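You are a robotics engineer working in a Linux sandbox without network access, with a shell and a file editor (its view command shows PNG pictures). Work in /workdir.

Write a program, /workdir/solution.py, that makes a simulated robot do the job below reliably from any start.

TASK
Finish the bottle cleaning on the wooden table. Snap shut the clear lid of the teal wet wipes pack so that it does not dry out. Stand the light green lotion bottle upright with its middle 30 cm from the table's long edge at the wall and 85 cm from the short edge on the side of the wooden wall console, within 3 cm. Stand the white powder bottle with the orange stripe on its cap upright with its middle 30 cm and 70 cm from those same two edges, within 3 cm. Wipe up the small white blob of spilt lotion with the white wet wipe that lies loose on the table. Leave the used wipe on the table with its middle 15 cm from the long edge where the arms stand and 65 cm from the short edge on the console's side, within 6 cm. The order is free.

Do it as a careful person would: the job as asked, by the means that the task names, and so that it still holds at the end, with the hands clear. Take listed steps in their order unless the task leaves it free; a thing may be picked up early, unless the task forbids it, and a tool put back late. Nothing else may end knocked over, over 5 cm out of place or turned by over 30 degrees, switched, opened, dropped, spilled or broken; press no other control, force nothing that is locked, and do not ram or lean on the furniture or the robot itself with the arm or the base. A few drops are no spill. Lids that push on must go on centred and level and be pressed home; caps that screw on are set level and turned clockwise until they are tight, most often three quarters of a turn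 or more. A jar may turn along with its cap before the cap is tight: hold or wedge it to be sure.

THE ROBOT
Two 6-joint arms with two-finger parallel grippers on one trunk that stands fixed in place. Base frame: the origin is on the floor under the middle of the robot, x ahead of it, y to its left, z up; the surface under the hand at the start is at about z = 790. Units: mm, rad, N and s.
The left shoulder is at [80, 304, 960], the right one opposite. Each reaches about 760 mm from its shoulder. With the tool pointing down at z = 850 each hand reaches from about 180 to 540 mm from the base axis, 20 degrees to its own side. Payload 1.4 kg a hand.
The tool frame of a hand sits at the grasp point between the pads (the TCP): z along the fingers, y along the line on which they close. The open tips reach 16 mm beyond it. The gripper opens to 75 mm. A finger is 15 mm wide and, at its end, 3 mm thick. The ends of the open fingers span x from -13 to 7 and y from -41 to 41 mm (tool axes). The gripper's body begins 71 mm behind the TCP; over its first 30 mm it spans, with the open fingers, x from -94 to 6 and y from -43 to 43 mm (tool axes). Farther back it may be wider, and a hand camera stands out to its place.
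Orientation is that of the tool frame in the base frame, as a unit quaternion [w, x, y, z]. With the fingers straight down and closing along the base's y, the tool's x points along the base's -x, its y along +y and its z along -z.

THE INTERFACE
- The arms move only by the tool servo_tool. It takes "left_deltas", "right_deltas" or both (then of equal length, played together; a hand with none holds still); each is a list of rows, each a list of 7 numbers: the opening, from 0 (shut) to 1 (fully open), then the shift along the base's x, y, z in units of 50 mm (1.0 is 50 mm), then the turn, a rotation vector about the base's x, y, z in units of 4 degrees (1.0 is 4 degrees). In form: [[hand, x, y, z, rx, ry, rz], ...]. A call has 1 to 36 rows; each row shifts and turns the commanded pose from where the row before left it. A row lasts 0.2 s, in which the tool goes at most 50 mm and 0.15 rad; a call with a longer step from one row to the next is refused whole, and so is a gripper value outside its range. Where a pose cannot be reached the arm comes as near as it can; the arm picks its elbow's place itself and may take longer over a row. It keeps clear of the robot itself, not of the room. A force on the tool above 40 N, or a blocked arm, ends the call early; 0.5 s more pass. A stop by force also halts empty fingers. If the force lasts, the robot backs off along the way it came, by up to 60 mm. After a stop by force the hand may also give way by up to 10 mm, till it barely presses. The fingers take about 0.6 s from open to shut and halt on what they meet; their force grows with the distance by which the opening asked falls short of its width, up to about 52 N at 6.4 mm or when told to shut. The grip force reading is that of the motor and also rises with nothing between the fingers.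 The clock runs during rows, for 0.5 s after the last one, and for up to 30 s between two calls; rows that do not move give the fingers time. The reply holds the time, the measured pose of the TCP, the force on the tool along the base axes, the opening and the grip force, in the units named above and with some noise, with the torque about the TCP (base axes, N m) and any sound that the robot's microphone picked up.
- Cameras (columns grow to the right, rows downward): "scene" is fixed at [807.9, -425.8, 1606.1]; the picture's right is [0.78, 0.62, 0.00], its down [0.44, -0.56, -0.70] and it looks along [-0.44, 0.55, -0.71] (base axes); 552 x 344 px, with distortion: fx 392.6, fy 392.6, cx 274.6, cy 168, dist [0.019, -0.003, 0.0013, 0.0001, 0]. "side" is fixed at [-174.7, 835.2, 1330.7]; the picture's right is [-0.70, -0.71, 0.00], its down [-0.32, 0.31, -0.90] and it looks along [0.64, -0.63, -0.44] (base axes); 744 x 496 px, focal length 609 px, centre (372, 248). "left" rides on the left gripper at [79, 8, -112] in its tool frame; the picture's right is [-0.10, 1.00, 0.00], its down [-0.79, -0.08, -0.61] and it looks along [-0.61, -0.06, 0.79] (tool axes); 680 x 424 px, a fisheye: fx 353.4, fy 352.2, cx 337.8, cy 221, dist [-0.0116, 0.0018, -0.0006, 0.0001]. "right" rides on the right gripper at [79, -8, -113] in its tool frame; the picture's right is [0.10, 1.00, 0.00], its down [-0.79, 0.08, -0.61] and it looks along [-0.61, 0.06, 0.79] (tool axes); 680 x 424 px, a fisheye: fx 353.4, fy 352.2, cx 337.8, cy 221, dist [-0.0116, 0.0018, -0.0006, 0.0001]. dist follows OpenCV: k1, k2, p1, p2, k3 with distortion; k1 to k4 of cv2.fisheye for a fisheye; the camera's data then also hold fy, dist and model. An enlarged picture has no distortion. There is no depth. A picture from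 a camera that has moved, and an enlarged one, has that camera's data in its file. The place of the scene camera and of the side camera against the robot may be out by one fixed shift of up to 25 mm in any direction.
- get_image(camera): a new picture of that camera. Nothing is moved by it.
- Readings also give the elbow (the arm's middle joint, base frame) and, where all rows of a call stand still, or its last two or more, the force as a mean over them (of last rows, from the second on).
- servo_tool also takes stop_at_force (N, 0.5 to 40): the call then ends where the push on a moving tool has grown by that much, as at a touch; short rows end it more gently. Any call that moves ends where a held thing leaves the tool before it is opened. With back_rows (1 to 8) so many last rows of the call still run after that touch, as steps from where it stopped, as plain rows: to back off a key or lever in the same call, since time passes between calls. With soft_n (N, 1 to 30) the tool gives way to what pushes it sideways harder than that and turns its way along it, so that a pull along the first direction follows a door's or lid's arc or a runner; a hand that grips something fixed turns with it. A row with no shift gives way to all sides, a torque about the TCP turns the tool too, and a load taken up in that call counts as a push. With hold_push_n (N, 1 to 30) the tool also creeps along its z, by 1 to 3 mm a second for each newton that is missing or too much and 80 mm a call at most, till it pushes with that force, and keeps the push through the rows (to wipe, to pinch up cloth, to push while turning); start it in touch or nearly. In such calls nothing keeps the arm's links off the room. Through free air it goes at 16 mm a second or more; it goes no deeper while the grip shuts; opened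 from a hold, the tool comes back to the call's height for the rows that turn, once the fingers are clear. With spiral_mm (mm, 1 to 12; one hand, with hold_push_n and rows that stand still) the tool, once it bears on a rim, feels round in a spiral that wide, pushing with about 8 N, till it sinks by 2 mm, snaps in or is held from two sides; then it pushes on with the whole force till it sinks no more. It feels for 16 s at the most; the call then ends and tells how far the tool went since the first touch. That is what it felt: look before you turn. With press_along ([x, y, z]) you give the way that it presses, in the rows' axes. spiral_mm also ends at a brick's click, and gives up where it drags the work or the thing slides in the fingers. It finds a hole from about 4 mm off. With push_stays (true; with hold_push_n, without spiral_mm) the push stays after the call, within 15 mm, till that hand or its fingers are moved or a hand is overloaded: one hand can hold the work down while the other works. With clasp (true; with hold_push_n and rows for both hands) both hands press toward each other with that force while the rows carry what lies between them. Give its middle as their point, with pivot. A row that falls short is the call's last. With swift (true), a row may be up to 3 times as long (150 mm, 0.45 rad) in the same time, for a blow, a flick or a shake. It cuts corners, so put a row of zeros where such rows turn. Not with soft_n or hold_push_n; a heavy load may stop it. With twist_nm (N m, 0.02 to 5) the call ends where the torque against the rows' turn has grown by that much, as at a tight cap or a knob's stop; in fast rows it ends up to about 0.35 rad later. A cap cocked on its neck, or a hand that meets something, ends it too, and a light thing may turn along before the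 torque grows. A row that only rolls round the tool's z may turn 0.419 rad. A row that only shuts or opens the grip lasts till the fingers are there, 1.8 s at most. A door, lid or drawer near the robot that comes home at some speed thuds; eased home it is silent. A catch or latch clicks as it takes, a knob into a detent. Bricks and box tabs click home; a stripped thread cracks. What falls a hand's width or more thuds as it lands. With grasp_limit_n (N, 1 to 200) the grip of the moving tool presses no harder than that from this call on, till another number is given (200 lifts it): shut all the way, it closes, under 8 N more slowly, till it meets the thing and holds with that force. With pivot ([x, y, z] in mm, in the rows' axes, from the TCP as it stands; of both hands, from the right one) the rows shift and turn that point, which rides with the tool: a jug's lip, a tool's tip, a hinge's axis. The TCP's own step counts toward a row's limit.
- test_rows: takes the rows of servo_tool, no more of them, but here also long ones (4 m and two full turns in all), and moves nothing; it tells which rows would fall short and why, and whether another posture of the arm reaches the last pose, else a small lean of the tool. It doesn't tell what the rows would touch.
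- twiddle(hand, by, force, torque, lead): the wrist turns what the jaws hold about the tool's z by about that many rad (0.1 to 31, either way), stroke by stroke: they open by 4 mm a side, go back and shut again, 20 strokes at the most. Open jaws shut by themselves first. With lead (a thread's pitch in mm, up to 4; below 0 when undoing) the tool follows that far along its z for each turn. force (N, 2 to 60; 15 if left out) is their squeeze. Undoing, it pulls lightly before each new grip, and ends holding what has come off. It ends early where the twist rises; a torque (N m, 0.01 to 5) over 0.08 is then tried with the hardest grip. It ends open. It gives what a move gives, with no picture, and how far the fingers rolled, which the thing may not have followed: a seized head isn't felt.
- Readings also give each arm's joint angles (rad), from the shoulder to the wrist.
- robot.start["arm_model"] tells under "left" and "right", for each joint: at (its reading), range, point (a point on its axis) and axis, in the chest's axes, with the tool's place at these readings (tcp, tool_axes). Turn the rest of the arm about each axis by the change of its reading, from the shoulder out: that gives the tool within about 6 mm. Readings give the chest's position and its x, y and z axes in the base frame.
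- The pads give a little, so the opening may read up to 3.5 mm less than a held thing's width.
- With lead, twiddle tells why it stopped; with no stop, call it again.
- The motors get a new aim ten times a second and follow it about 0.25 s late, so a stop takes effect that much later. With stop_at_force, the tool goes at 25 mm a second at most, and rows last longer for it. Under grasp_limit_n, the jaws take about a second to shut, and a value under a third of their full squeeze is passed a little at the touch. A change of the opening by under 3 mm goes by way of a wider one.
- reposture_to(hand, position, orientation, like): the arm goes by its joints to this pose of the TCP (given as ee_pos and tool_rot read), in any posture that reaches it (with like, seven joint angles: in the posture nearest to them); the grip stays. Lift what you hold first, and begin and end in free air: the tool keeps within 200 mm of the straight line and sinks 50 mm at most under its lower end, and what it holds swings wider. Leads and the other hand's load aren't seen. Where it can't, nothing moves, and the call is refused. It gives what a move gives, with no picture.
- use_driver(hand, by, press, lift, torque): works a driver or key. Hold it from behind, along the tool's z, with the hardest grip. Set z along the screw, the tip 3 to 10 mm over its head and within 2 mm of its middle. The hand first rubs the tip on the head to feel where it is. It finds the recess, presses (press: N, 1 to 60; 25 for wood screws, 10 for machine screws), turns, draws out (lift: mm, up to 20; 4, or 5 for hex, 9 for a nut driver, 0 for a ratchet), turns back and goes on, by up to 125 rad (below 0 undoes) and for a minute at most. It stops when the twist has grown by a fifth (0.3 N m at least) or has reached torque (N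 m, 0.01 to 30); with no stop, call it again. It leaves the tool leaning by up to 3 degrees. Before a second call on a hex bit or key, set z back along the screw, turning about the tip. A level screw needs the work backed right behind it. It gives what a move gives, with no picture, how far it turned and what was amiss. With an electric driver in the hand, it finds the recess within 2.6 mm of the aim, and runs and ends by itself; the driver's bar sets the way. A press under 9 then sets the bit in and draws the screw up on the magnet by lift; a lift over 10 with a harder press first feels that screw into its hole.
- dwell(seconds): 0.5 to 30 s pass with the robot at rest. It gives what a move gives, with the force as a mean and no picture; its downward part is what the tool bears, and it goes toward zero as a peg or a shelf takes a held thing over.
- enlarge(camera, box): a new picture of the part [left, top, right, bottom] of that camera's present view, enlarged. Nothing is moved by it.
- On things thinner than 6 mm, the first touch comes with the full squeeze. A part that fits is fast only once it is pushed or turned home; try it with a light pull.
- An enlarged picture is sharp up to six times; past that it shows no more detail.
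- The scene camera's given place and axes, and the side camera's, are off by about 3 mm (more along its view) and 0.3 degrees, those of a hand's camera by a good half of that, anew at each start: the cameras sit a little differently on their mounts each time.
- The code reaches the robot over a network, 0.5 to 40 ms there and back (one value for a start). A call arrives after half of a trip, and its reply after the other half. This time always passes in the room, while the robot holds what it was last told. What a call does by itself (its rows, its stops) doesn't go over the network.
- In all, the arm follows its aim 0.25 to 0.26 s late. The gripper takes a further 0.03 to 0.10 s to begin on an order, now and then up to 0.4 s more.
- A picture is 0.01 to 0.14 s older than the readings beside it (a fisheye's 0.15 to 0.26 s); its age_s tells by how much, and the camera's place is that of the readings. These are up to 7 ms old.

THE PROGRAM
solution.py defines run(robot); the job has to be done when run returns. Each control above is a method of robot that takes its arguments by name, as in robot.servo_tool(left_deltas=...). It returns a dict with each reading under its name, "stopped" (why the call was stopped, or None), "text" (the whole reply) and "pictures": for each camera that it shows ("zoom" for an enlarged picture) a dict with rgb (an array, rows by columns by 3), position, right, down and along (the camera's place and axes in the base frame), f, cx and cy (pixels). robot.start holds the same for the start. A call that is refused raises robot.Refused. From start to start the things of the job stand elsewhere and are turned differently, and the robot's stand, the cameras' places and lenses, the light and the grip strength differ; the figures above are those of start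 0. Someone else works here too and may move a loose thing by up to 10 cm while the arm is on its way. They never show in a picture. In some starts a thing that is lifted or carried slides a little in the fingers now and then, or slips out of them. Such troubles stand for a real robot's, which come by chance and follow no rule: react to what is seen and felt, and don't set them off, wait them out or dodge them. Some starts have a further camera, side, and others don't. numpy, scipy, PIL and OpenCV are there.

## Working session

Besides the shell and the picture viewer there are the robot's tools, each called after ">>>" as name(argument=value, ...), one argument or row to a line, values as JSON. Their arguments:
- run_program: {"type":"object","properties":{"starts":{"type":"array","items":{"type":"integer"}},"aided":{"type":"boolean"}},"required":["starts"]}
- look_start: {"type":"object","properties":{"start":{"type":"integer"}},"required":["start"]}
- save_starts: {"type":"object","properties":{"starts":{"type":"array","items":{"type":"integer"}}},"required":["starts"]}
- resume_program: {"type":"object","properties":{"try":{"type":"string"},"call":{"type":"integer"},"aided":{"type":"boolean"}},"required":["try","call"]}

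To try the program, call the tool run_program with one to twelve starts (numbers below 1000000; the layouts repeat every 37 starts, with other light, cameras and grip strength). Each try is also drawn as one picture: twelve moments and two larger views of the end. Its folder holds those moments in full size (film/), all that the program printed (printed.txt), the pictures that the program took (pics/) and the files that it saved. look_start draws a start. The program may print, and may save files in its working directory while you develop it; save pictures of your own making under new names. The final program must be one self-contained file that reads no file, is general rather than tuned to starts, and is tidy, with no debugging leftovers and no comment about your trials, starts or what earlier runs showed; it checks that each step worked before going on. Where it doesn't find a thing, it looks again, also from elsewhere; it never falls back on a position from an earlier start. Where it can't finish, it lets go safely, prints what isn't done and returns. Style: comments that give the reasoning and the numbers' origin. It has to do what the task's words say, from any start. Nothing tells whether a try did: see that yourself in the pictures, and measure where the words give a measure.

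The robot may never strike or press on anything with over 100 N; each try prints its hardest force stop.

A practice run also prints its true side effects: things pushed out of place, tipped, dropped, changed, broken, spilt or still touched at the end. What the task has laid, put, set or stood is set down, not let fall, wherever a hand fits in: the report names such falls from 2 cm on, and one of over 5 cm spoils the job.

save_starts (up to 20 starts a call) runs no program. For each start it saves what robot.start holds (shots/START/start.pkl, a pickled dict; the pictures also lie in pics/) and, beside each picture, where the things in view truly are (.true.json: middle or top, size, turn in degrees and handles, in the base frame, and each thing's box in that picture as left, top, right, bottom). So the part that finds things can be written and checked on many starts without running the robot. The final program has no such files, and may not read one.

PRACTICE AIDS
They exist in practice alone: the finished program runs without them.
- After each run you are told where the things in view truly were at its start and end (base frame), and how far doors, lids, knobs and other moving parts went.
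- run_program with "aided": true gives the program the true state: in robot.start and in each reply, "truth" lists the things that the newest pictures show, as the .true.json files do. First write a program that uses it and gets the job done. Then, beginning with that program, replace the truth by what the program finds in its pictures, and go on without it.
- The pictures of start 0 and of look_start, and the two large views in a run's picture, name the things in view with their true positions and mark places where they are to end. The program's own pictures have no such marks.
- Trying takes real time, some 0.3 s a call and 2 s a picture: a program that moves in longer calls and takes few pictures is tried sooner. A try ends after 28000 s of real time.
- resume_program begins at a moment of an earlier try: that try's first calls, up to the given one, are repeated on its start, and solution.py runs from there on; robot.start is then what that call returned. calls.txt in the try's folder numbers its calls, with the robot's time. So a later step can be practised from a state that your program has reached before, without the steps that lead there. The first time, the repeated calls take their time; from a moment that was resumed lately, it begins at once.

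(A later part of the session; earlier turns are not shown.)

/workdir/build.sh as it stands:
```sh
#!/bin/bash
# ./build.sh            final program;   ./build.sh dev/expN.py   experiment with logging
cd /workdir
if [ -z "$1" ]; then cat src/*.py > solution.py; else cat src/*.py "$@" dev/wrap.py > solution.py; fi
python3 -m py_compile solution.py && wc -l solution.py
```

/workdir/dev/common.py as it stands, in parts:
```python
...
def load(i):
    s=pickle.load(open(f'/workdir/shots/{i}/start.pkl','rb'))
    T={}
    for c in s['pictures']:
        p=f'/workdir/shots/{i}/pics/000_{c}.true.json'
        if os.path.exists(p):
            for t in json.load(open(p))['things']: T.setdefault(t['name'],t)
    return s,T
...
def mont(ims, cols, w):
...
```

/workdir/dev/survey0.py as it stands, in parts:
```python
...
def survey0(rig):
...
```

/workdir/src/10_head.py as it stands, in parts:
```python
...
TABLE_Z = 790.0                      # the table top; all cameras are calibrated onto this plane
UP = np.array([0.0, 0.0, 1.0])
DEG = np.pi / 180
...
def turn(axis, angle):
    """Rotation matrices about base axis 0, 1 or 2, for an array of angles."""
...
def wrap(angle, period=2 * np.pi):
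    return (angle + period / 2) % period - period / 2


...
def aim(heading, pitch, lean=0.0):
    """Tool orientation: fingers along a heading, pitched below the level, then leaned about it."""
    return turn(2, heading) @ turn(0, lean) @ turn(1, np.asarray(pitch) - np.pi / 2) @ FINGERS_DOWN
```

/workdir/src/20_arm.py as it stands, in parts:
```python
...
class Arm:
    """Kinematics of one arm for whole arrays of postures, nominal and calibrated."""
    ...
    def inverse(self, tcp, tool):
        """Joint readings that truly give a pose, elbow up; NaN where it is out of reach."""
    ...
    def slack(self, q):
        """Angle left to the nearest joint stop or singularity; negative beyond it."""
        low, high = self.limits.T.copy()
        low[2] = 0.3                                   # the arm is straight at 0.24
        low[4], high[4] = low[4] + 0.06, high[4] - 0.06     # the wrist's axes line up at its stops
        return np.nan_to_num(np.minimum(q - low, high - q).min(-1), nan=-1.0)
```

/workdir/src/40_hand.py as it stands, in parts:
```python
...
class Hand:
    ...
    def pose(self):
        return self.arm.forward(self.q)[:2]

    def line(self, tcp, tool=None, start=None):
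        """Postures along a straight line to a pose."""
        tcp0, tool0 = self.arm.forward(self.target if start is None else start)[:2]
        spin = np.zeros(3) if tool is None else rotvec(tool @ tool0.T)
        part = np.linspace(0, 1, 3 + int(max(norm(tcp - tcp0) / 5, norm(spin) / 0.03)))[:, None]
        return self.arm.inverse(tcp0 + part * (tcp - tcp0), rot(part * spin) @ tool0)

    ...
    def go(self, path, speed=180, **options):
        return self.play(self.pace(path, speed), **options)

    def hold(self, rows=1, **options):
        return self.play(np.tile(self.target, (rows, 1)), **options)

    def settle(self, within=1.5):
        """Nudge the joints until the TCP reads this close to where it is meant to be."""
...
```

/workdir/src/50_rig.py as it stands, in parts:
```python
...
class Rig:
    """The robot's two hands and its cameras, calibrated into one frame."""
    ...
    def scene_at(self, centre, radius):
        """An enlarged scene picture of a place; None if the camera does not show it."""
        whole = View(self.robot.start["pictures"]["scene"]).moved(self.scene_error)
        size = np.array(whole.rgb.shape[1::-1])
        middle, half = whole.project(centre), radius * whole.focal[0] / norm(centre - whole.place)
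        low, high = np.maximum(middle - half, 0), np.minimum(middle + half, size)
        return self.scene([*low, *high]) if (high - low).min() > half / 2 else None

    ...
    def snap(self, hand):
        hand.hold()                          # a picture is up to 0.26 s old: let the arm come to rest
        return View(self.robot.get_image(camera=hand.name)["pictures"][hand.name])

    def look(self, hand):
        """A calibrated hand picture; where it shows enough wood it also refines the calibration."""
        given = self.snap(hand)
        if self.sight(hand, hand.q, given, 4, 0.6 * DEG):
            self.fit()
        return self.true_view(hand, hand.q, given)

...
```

View /workdir/dev/m0.png

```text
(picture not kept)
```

View /workdir/dev/m1.png

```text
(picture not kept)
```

```bash
cd /workdir && cat > dev/wrap.py <<'EOF'


# ---- dev only
import pickle, time, traceback
np.set_printoptions(precision=1, suppress=True, linewidth=170)
_LOG = open('dev.txt', 'w')
def dbg(*a):
    print(*a, file=_LOG, flush=True)
class Spy:
    def __init__(s, robot):
        s.r = robot; s.start = robot.start; s.Refused = robot.Refused; s.log = []; s.truth = {}; s.base = 0
        s.see(robot.start)
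    def see(s, r):
        for t in r.get('truth', []): s.truth[t['name']] = t
    def __getattr__(s, name):
        def f(**k):
            r = getattr(s.r, name)(**k); s.see(r)
            s.log.append((name, k, {a: (b if a != 'pictures' else {c: {x: y for x, y in p.items() if x != 'rgb'} for c, p in b.items()}) for a, b in r.items()}))
            return r
        return f
    def save(s):
        pickle.dump((s.start, s.log), open('log.pkl', 'wb'))
class _P(pickle.Pickler):
    def persistent_id(s, o):
        if isinstance(o, Spy): return 'SPY'
        if isinstance(o, type) and globals().get(o.__name__) is o and o.__module__ == Spy.__module__: return o.__name__
class _U(pickle.Unpickler):
    def persistent_load(s, n): return s.spy if n == 'SPY' else globals()[n]
def checkpoint(spy, obj, tag=''):
    n = spy.base + len(spy.log)
    _P(open('ckpt_%d.pkl' % n, 'wb')).dump((obj, spy.start, spy.truth, n)); dbg('checkpoint', n, tag)
def restore(spy, path):
    u = _U(open(path, 'rb')); u.spy = spy
    obj, start, truth, n = u.load()
    if spy is not None: spy.start, spy.truth, spy.base = start, truth, n
    return obj
def extra(reply):
    return [l for l in reply['text'].splitlines() if not l.startswith(('left_', 'right_', 'chest', 'time_s'))]
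def run(robot):
    spy = Spy(robot)
    try:
        experiment(spy)
    except Exception:
        print(traceback.format_exc()[-900:]); dbg(traceback.format_exc())
    finally:
        spy.save()
EOF
cat > dev/exp2.py <<'EOF'
def lid_aided(robot, rig):
    hand = rig.hands['right']; T = robot.truth
    c = np.array(T['wet wipes pack']['centre']); c[2] = TABLE_Z; yaw = T['wet wipes pack']['yaw'] * DEG
    F = turn(2, yaw); hinge = c + F @ [0, -31.3, 46]
    def rep(tag):
        rig.scene_at(hinge, 130)
        tcp, tool = hand.pose(); tip = (tcp + tool @ [-2, 0, 16] - hinge) @ F
        dbg(tag, 'tip', tip, 'F', hand.force, 'lid', T['wipes lid']['now'], T['wet wipes pack']['centre'], T['wet wipes pack']['yaw'], extra(rig.reading))
    def at(v, w, lean, pitch=75):
        R = aim(yaw, pitch * DEG, lean * DEG)
        return hinge + F @ [0, v, w] - R @ [-2, 0, 16], R
    hand.go([hand.arm.inverse(*at(-100, 190, 30))], opening=0)
    hand.go(hand.line(*at(-95, 0, 50))); hand.settle(); rep('beside'); rig.look(hand)
    hand.go(hand.line(*at(-52, 0, 50)), speed=50); rep('under')
    for a0, a1 in ((180, 140), (140, 100), (100, 60), (60, 25)):
        path = [hand.arm.inverse(*at(52 * np.cos(a * DEG), 52 * np.sin(a * DEG), np.interp(a, [25, 120], [10, 50]))) for a in np.linspace(a0, a1, 9)]
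        hand.go(path, speed=60); rep('swept %d' % a1)
    hand.go(hand.line(*at(52, 10, 5)), speed=30); hand.settle(); rep('over')
    hand.go(hand.line(*at(52, 4, 5)), speed=30); rep('on')
    for f in (3, 6, 10, 15, 20):
        hand.hold(3, effort=-UP * f); e = extra(rig.reading); hand.hold(2); rep('push %d %s' % (f, e))
    hand.hold(3, effort=np.zeros(3))
    hand.go(hand.line(*at(52, 100, 0))); rep('off'); rig.look(hand)
def experiment(robot):
    rig = Rig(robot); tiles, shots = survey0(rig)
    checkpoint(robot, rig)
    lid_aided(robot, rig)
    checkpoint(robot, rig)
EOF
./build.sh dev/survey0.py dev/exp2.py && python3 - <<'EOF'
import numpy as np
exec(open('/workdir/src/10_head.py').read())
print(aim(0,75*DEG,50*DEG).round(2))
EOF
```

```text
667 solution.py
[[-0.97  0.    0.26]
 [ 0.2   0.64  0.74]
 [-0.17  0.77 -0.62]]
```

>>> run_program(
  starts=[1],
  aided=true,
)

```text
start 1: the program ran to its end; ended at 73 s after 59 calls; force stops 0; side effects: none; picture: runs/009_start1/film.png
truly, at the start (base frame, mm): wipes lid middle [489.0, -471.0, 845.0], turned to 163.2 degrees (shut 0.0, open 172.0); lotion bottle middle [577.0, 136.0, 877.0], turned -90.0 degrees; wooden table top [650.0, 150.0, 790.0], turned -90.0 degrees; powder bottle middle [660.0, 77.0, 863.0], turned -90.0 degrees; wet wipe middle [374.0, -166.0, 794.0], its own corners [[313.0, -141.0, 793.0], [433.0, -154.0, 790.0], [438.0, -114.0, 790.0], [328.0, -125.0, 790.0]], 49% lying open; flip lid middle [577.0, 136.0, 969.0], turned to -0.0 degrees (shut 0.0, open 150.0); wet wipes pack middle [497.0, -408.0, 812.0], turned -7.0 degrees; bottle cap middle [660.0, 77.0, 940.0], turned -90.0 degrees
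truly, at the end (base frame, mm): wipes lid middle [489.0, -471.0, 845.0], turned to 163.2 degrees (shut 0.0, open 172.0); lotion bottle middle [577.0, 136.0, 877.0], turned -90.0 degrees; wooden table top [650.0, 150.0, 790.0], turned -90.0 degrees; powder bottle middle [660.0, 77.0, 863.0], turned -90.0 degrees; wet wipe middle [374.0, -166.0, 794.0], its own corners [[313.0, -141.0, 793.0], [433.0, -154.0, 790.0], [438.0, -114.0, 790.0], [328.0, -125.0, 790.0]], 49% lying open; wet wipes pack middle [497.0, -408.0, 812.0], turned -7.0 degrees; flip lid middle [577.0, 136.0, 969.0], turned to -0.0 degrees (shut 0.0, open 150.0)
truly, parts that move: wipes lid turns from 0 (shut) to 172 (open) degrees: 163.2 at the start, 163.2 to 163.2 on the way, 163.2 at the end; flip lid turns from 0 (shut) to 150 (open) degrees: -0 at the start, -0 to -0 on the way, -0 at the end
  r = _umath_linalg.det(a, signature=signature)
 in pace
    spin = norm(rotvec(tool[1:] @ tool[:-1].transpose(0, 2, 1)))
                ~~~~~~^^^^^^^^^^^^^^^^^^^^^^^^^^^^^^^^^^^^^^^^^
  File "solution.py", line 25, in rotvec
    return Rotation.from_matrix(matrix).as_rotvec()
           ~~~~~~~~~~~~~~~~~~~~^^^^^^^^
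  File "scipy/spatial/transform/_rotation.pyx", line 1159, in scipy.spatial.transform._rotation.Rotation.from_matrix
    u, s, vh = gufunc(a, signature=signature)
               ~~~~~~^^^^^^^^^^^^^^^^^^^^^^^^
    raise LinAlgError("SVD did not converge")
numpy.linalg.LinAlgError: SVD did not converge
```

```bash
cd /workdir && cat > dev/off.py <<'EOF'
"""offline: load the source files into this namespace"""
import glob, pickle, sys, time
sys.path.insert(0, '/workdir')
from dev.common import load, mont, ortho
for _f in sorted(glob.glob('/workdir/src/*.py')):
    exec(compile(open(_f).read(), _f, 'exec'))
np.set_printoptions(precision=1, suppress=True, linewidth=170)
EOF
cat > dev/b1.py <<'EOF'
exec(open('/workdir/dev/off.py').read())
s,T=load(1); arm=Arm(s,'right'); print(arm.limits/DEG, arm.links, arm.hand)
for cx in (600,650):
  for cy in (100,200,300,450):
    c=np.array([cx-153,cy-558,790.]); yaw=-7*DEG; F=turn(2,yaw); hinge=c+F@[0,-31.3,46]
    out=[]
    for lean0 in (35,45,55):
      row=''
      for pitch in (30,40,50,60,70,80,90):
        pts=[(-95,0,lean0),(-52,0,lean0)]+[(52*np.cos(a*DEG),52*np.sin(a*DEG),np.interp(a,[25,120],[10,lean0])) for a in range(180,0,-10)]+[(-95,80,lean0)]
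        sl=[]
        for v,w,l in pts:
            R=aim(yaw,pitch*DEG,l*DEG); sl.append(arm.slack(arm.inverse(hinge+F@[0,v,w]-R@[-2,0,16],R)))
        row+='%4d'%(min(sl)/DEG)
      out.append(row)
    print(cx,cy,' | '.join(out))
EOF
python3 dev/b1.py
```

```text
[[-148.  173.]
 [ -88.  118.]
 [   2.  175.]
 [ -88.   88.]
 [   2.  178.]
 [-118.  118.]] [[ 19.9   0.    0. ]
 [  0.    0.  264. ]
 [245.    0.   59.9]
 [  0.    0.  -73.9]] [ 44.1   0.  166.3]
600 100   26  29  30   8 -57 -57 -57 |   20  22  19 -57 -57 -57 -57 |   15  16   5 -57 -57 -57 -57
600 200   21  31  36  33  15  -3 -57 |   21  26  28  25   5 -18 -57 |   21  19  20  16  -6 -57 -57
600 300   19  28  39  43  33  17   0 |   19  29  33  33  29  11  -6 |   17  26  24  24  23   3 -15
600 450   12  20  29  40  52  39  23 |   11  18  27  37  41  39  23 |    0  17  25  34  30  29  22
650 100   30  32  31 -57 -57 -57 -57 |   24  24  21 -57 -57 -57 -57 |   18  17   6 -57 -57 -57 -57
650 200   32  37  38  32  10 -57 -57 |   31  29  30  26   0 -57 -57 |   25  22  21  18 -57 -57 -57
650 300   30  39  44  44  31  11 -16 |   30  38  35  34  28   6 -57 |   22  30  26  25  24  -1 -57
650 450   24  32  41  53  49  32  12 |   20  30  39  45  41  32  12 |   10  27  37  35  31  29  12
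```

```bash
cd /workdir && ls runs/009_start1 && tail -2 runs/009_start1/calls.txt | cut -c1-200 && python3 - <<'EOF'
s=open('/workdir/dev/exp2.py').read()
s=s.replace("pitch=75","pitch=50").replace(", 50))); hand.settle(); rep('beside')",", 42))); hand.settle(); rep('beside')").replace("at(-52, 0, 50)","at(-52, 0, 42)").replace("[10, 50]","[10, 42]")
s=s.replace("""    rig = Rig(robot); tiles, shots = survey0(rig)
    checkpoint(robot, rig)
""","""    rig = restore(robot, '/workdir/runs/009_start1/ckpt_59.pkl')
""")
open('/workdir/dev/exp2.py','w').write(s)
EOF
./build.sh dev/survey0.py dev/exp2.py
```

```text
calls.txt
ckpt_59.pkl
dev.txt
film
film.png
log.pkl
pics
printed.txt
solution.py
58 69.5 s get_image
59 73.5 s servo_tool
666 solution.py
```

>>> resume_program(
  try="runs/009_start1",
  call=59,
  aided=true,
)

```text
start 1: the program ran to its end; ended at 115 s after 47 calls; force stops 0; side effects: none; picture: runs/010_start1/film.png
truly, at the start (base frame, mm): wipes lid middle [489.0, -471.0, 845.0], turned to 163.2 degrees (shut 0.0, open 172.0); lotion bottle middle [577.0, 136.0, 877.0], turned -90.0 degrees; wooden table top [650.0, 150.0, 790.0], turned -90.0 degrees; powder bottle middle [660.0, 77.0, 863.0], turned -90.0 degrees; wet wipe middle [374.0, -166.0, 794.0], its own corners [[313.0, -141.0, 793.0], [433.0, -154.0, 790.0], [438.0, -114.0, 790.0], [328.0, -125.0, 790.0]], 49% lying open; flip lid middle [577.0, 136.0, 969.0], turned to -0.0 degrees (shut 0.0, open 150.0); wet wipes pack middle [497.0, -408.0, 812.0], turned -7.0 degrees; bottle cap middle [660.0, 77.0, 940.0], turned -90.0 degrees
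truly, at the end (base frame, mm): wipes lid middle [497.0, -407.0, 837.0], turned to -0.0 degrees (shut 0.0, open 172.0); lotion bottle middle [577.0, 136.0, 877.0], turned -90.0 degrees; wooden table top [650.0, 150.0, 790.0], turned -90.0 degrees; powder bottle middle [660.0, 77.0, 863.0], turned -90.0 degrees; wet wipe middle [374.0, -166.0, 794.0], its own corners [[313.0, -141.0, 793.0], [433.0, -154.0, 790.0], [438.0, -114.0, 790.0], [328.0, -125.0, 790.0]], 49% lying open; wet wipes pack middle [497.0, -408.0, 812.0], turned -7.0 degrees; flip lid middle [577.0, 136.0, 969.0], turned to -0.0 degrees (shut 0.0, open 150.0)
truly, parts that move: wipes lid turns from 0 (shut) to 172 (open) degrees: 163.2 at the start, -0 to 163.2 on the way, -0 at the end; flip lid turns from 0 (shut) to 150 (open) degrees: -0 at the start, -0 to -0 on the way, -0 at the end
```

```bash
cd /workdir && cat runs/010_start1/dev.txt | cut -c1-260; python3 -c "
from dev.common import *
import glob
fs=sorted(glob.glob('runs/010_start1/pics/*_*.png'))
fs=[f for f in fs if '000_' not in f]; print(fs)
ims=[cv2.imread(f) for f in fs]
ims=[ims[i] for i in (0,1,2,3,4,5,6,7,8,-3,-2,-1)]
cv2.imwrite('dev/m0.png',mont(ims,4,400))
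"
```

```text
beside tip [ -1.8 -93.7  -2.5] F [-1.1  1.   0.2] lid 163.2 [497.0, -408.0, 812.0] -7.0 ["right joints allow a turn about the tool's z of: [2.269, -1.745]"]
under tip [ -2.6 -52.4  -3. ] F [ 2.7 -4.4 -0.7] lid 155.8 [497.0, -408.0, 812.0] -7.0 ["right joints allow a turn about the tool's z of: [2.269, -1.92]"]
swept 140 tip [ -1.  -41.   29.4] F [ 2.3 -3.5 -1.4] lid 131.6 [497.0, -408.0, 812.0] -7.0 ["right joints allow a turn about the tool's z of: [2.094, -1.92]"]
swept 100 tip [-2.2 -9.9 47.5] F [ 3.2 -4.4 -0.6] lid 90.5 [497.0, -408.0, 812.0] -7.0 ["right joints allow a turn about the tool's z of: [2.094, -2.094]"]
swept 60 tip [-1.2 25.3 41. ] F [ 4.1 -4.6  0.3] lid 46.9 [497.0, -408.0, 812.0] -7.0 ["right joints allow a turn about the tool's z of: [2.094, -2.094]"]
swept 25 tip [-2.2 45.7 18.3] F [ 1.4 -1.3 -0.4] lid 11.2 [497.0, -408.0, 812.0] -7.0 ["right joints allow a turn about the tool's z of: [2.094, -2.094]"]
over tip [ 1.4 51.4 10.6] F [-2.4 -0.4  3.1] lid 3.0 [497.0, -408.0, 812.0] -7.0 ["right joints allow a turn about the tool's z of: [2.094, -2.094]"]
on tip [ 1.5 51.5  7.7] F [-1.8 -0.9  5.1] lid -0.0 [497.0, -408.0, 812.0] -7.0 ["right joints allow a turn about the tool's z of: [2.094, -2.094]", 'heard: click']
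push 3 ["right joints allow a turn about the tool's z of: [2.094, -2.094]"] tip [ 1.  51.4  6.4] F [-1.1 -1.   9.3] lid -0.0 [497.0, -408.0, 812.0] -7.0 ["right joints allow a turn about the tool's z of: [2.094, -2.094]"]
push 6 ["right joints allow a turn about the tool's z of: [2.094, -2.094]"] tip [ 0.7 51.   6. ] F [-0.9 -1.2 11.5] lid -0.0 [497.0, -408.0, 812.0] -7.0 ["right joints allow a turn about the tool's z of: [2.094, -2.094]"]
push 10 ["right joints allow a turn about the tool's z of: [2.094, -2.094]"] tip [-0.3 50.8  4.2] F [-1.6 -1.2 15.6] lid -0.0 [497.0, -408.0, 812.0] -7.0 ["right joints allow a turn about the tool's z of: [2.094, -2.094]"]
push 15 ["right joints allow a turn about the tool's z of: [2.094, -2.094]"] tip [-1.7 50.5  3.2] F [-3.6 -0.1 18.7] lid -0.0 [497.0, -408.0, 812.0] -7.0 ["right joints allow a turn about the tool's z of: [2.094, -2.094]"]
push 20 ["right joints allow a turn about the tool's z of: [2.094, -2.094]"] tip [-5.3 50.5 -2.7] F [-1.2 -1.6 22.4] lid -0.0 [497.0, -408.0, 812.0] -7.0 ["right joints allow a turn about the tool's z of: [2.094, -2.094]"]
off tip [-4.8 56.  90. ] F [-1.1 -0.3 -1.8] lid -0.0 [497.0, -408.0, 812.0] -7.0 ["right joints allow a turn about the tool's z of: [2.094, -1.92]"]
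checkpoint 106 
['runs/010_start1/pics/079_zoom.png', 'runs/010_start1/pics/081_right.png', 'runs/010_start1/pics/083_zoom.png', 'runs/010_start1/pics/086_zoom.png', 'runs/010_start1/pics/088_zoom.png', 'runs/010_start1/pics/090_zoom.png', 'runs/010_start1/pics/093_zoom.png', 'runs/010_start1/pics/100_zoom.png', 'runs/010_start1/pics/102_zoom.png', 'runs/010_start1/pics/105_zoom.png', 'runs/010_start1/pics/109_zoom.png', 'runs/010_start1/pics/112_zoom.png', 'runs/010_start1/pics/115_zoom.png', 'runs/010_start1/pics/119_zoom.png', 'runs/010_start1/pics/122_zoom.png', 'runs/010_start1/pics/124_right.png']
```

View /workdir/dev/m0.png

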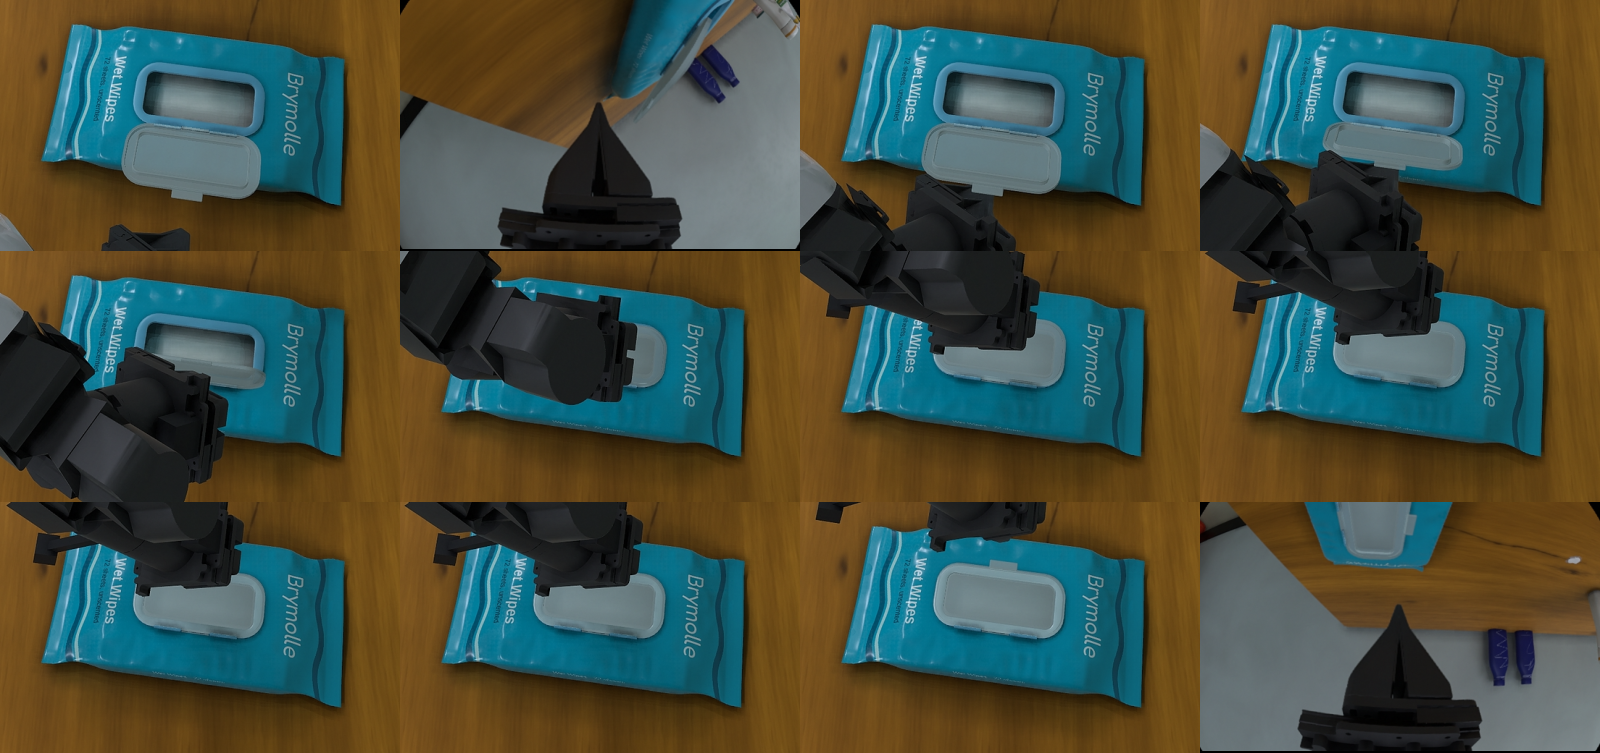

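```bash
cd /workdir
cat > dev/exp3.py <<'EOF'
def experiment(robot):
    rig = restore(robot, '/workdir/runs/010_start1/ckpt_106.pkl')
    hand = rig.hands['right']; T = robot.truth
    cx, cy, _ = T['wooden table']['top']
    w = np.array(T['wet wipe']['centre']); w[2] = TABLE_Z; blob = np.array([cx - 82, cy - 235, TABLE_Z]); goal = np.array([cx - 250, cy - 100, TABLE_Z])
    def tip():
        tcp, tool = hand.pose(); return tcp + tool @ [-2, 0, 16]
    def rep(tag, pic=True):
        e = extra(rig.reading)[1:]
        if pic: rig.scene_at(tip() * [1, 1, 0] + UP * 810, 110); rig.snap(hand)
        t = T['wet wipe']
        dbg(tag, 'tip', tip(), 'F', hand.force, 'w', hand.width, rig.reading['right_grasp_force'], t['centre'], t.get('top_z'), t.get('lies_open'), e)
    def at(p, pitch, heading):
        R = aim(heading * DEG, pitch * DEG); return p - R @ [-2, 0, 16], R
    hand.go(hand.line(*at(w + UP * 150, 85, 0)), opening=50 / 75); hand.settle(); rep('above'); rig.look(hand)
    hand.go(hand.line(*at(w + UP * 30, 85, 0))); hand.settle()
    hand.go(hand.line(*at(w + UP * 2, 85, 0)), speed=40); hand.hold(3, effort=-UP * 5); rep('down')
    hand.hold(6, opening=0); hand.hold(2); rep('pinched')
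    hand.hold(2, effort=np.zeros(3))
    hand.go(hand.line(*at(w + UP * 90, 85, 0)), speed=60); rep('lifted')
    checkpoint(robot, rig)
    rig.scene_at(blob, 60)
    hand.go(hand.line(*at(blob + [-30, 0, 90], 60, 10)), speed=120); rep('near blob')
    hand.go(hand.line(*at(blob + [-30, 0, 3], 60, 10)), speed=50); hand.hold(3, effort=-UP * 5); rep('pressed')
    hand.go(hand.line(*at(blob + [45, 0, 3], 60, 10)), speed=40); rep('stroke')
    hand.hold(2, effort=np.zeros(3))
    hand.go(hand.line(*at(blob + [45, 0, 90], 60, 10)), speed=60)
    hand.go(hand.line(*at(goal + [0, 0, 90], 70, 40)), speed=120); rep('over goal'); rig.scene_at(blob, 60)
    hand.go(hand.line(*at(goal + [0, 0, 6], 70, 40)), speed=60); hand.hold(5, opening=0.7); rep('open')
    hand.go(hand.line(*at(goal + [0, 0, 150], 70, 40)), speed=80); rep('off'); rig.scene_at(goal, 110)
EOF
./build.sh dev/survey0.py dev/exp3.py
```

```text
669 solution.py
```

>>> resume_program(
  try="runs/010_start1",
  call=106,
  aided=true,
)

```text
start 1: the program ran to its end; ended at 172 s after 57 calls; force stops 0; side effects: wipe was laid on the spill, not wiped over it; picture: runs/011_start1/film.png
truly, at the start (base frame, mm): wipes lid middle [489.0, -471.0, 845.0], turned to 163.2 degrees (shut 0.0, open 172.0); lotion bottle middle [577.0, 136.0, 877.0], turned -90.0 degrees; wooden table top [650.0, 150.0, 790.0], turned -90.0 degrees; powder bottle middle [660.0, 77.0, 863.0], turned -90.0 degrees; wet wipe middle [374.0, -166.0, 794.0], its own corners [[313.0, -141.0, 793.0], [433.0, -154.0, 790.0], [438.0, -114.0, 790.0], [328.0, -125.0, 790.0]], 49% lying open; flip lid middle [577.0, 136.0, 969.0], turned to -0.0 degrees (shut 0.0, open 150.0); wet wipes pack middle [497.0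, -408.0, 812.0], turned -7.0 degrees; bottle cap middle [660.0, 77.0, 940.0], turned -90.0 degrees
truly, at the end (base frame, mm): wipes lid middle [497.0, -407.0, 837.0], turned to -0.0 degrees (shut 0.0, open 172.0); lotion bottle middle [577.0, 136.0, 877.0], turned -90.0 degrees; wooden table top [650.0, 150.0, 790.0], turned -90.0 degrees; powder bottle middle [660.0, 77.0, 863.0], turned -90.0 degrees; wet wipe middle [407.0, 49.0, 796.0], its own corners [[355.0, 44.0, 791.0], [433.0, 89.0, 790.0], [425.0, 95.0, 791.0], [366.0, 43.0, 790.0]], 35% lying open; flip lid middle [577.0, 136.0, 969.0], turned to -0.0 degrees (shut 0.0, open 150.0); bottle cap middle [660.0, 77.0, 940.0], turned -90.0 degrees
truly, parts that move: wipes lid turns from 0 (shut) to 172 (open) degrees: 163.2 at the start, -0 to 163.2 on the way, -0 at the end; flip lid turns from 0 (shut) to 150 (open) degrees: -0 at the start, -0 to -0 on the way, -0 at the end
```

```bash
cd /workdir && cat runs/011_start1/dev.txt | cut -c1-260; cat > dev/pm.py <<'EOF'
"""montage of a run's pictures: pm.py RUN cols width [glob] [first] [last]"""
import sys, glob, os; sys.path.insert(0,'/workdir')
from dev.common import *
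run=glob.glob('/workdir/runs/'+sys.argv[1]+'*')[0]; cols=int(sys.argv[2]); w=int(sys.argv[3])
fs=sorted(glob.glob(run+'/pics/'+(sys.argv[4] if len(sys.argv)>4 else '*')+'.png')); fs=[f for f in fs if '/000_' not in f]
if len(sys.argv)>5: fs=[f for f in fs if int(sys.argv[5])<=int(os.path.basename(f).split('_')[0])<=int(sys.argv[6] if len(sys.argv)>6 else 9999)]
ims=[]
for f in fs:
    im=cv2.imread(f); k=1.0*w/im.shape[1]
    im=cv2.resize(im,None,fx=k,fy=k,interpolation=cv2.INTER_AREA)[:int(w*.66)]
    im=cv2.convertScaleAbs(im,alpha=1.35); cv2.putText(im,os.path.basename(f)[:-4],(3,14),0,.45,(0,255,255),1); ims.append(im)
cv2.imwrite('/workdir/dev/m0.png',mont(ims,cols,w)); print(len(ims))
EOF
python3 dev/pm.py 011 5 340
```

```text
above tip [ 372.6 -165.9  939.5] F [ 2.4  0.6 -0.1] w 50.3 0.1 [374.0, -166.0, 794.0] 813.0 0.49 []
down tip [ 371.8 -167.8  791. ] F [0.6 0.8 8.3] w 50.0 0.0 [374.0, -167.0, 792.0] 808.0 0.5 []
pinched tip [ 370.9 -170.5  791. ] F [-0.3 -0.5  8.6] w 2.7 45.3 [376.0, -168.0, 795.0] 809.0 0.35 []
lifted tip [ 373.1 -169.2  874.9] F [-0.1  0.1 -2.3] w 2.7 45.0 [379.0, -167.0, 868.0] 889.0 0.2 []
checkpoint 132 
near blob tip [539.2 -87.1 876.6] F [-3.6 -2.2 -0.2] w 2.7 44.5 [548.0, -87.0, 869.0] 901.0 0.19 []
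pressed tip [539.3 -85.5 793.7] F [-3.8 -1.6  7.8] w 2.7 44.6 [547.0, -84.0, 798.0] 820.0 0.22 []
stroke tip [601.8 -83.1 793.6] F [-9.2 -1.9  7.7] w 2.7 44.7 [605.0, -79.0, 797.0] 818.0 0.23 []
over goal tip [397.7  47.4 869.6] F [ 1.7  1.1 -1.1] w 2.7 44.7 [404.0, 47.0, 862.0] 888.0 0.2 []
open tip [399.3  51.6 795.1] F [-0.4 -0.1  3. ] w 52.0 0.1 [407.0, 49.0, 796.0] 809.0 0.35 []
off tip [400.6  49.9 938. ] F [-3.4 -3.6 -1.5] w 52.0 0.0 [407.0, 49.0, 796.0] 809.0 0.35 []
25
```

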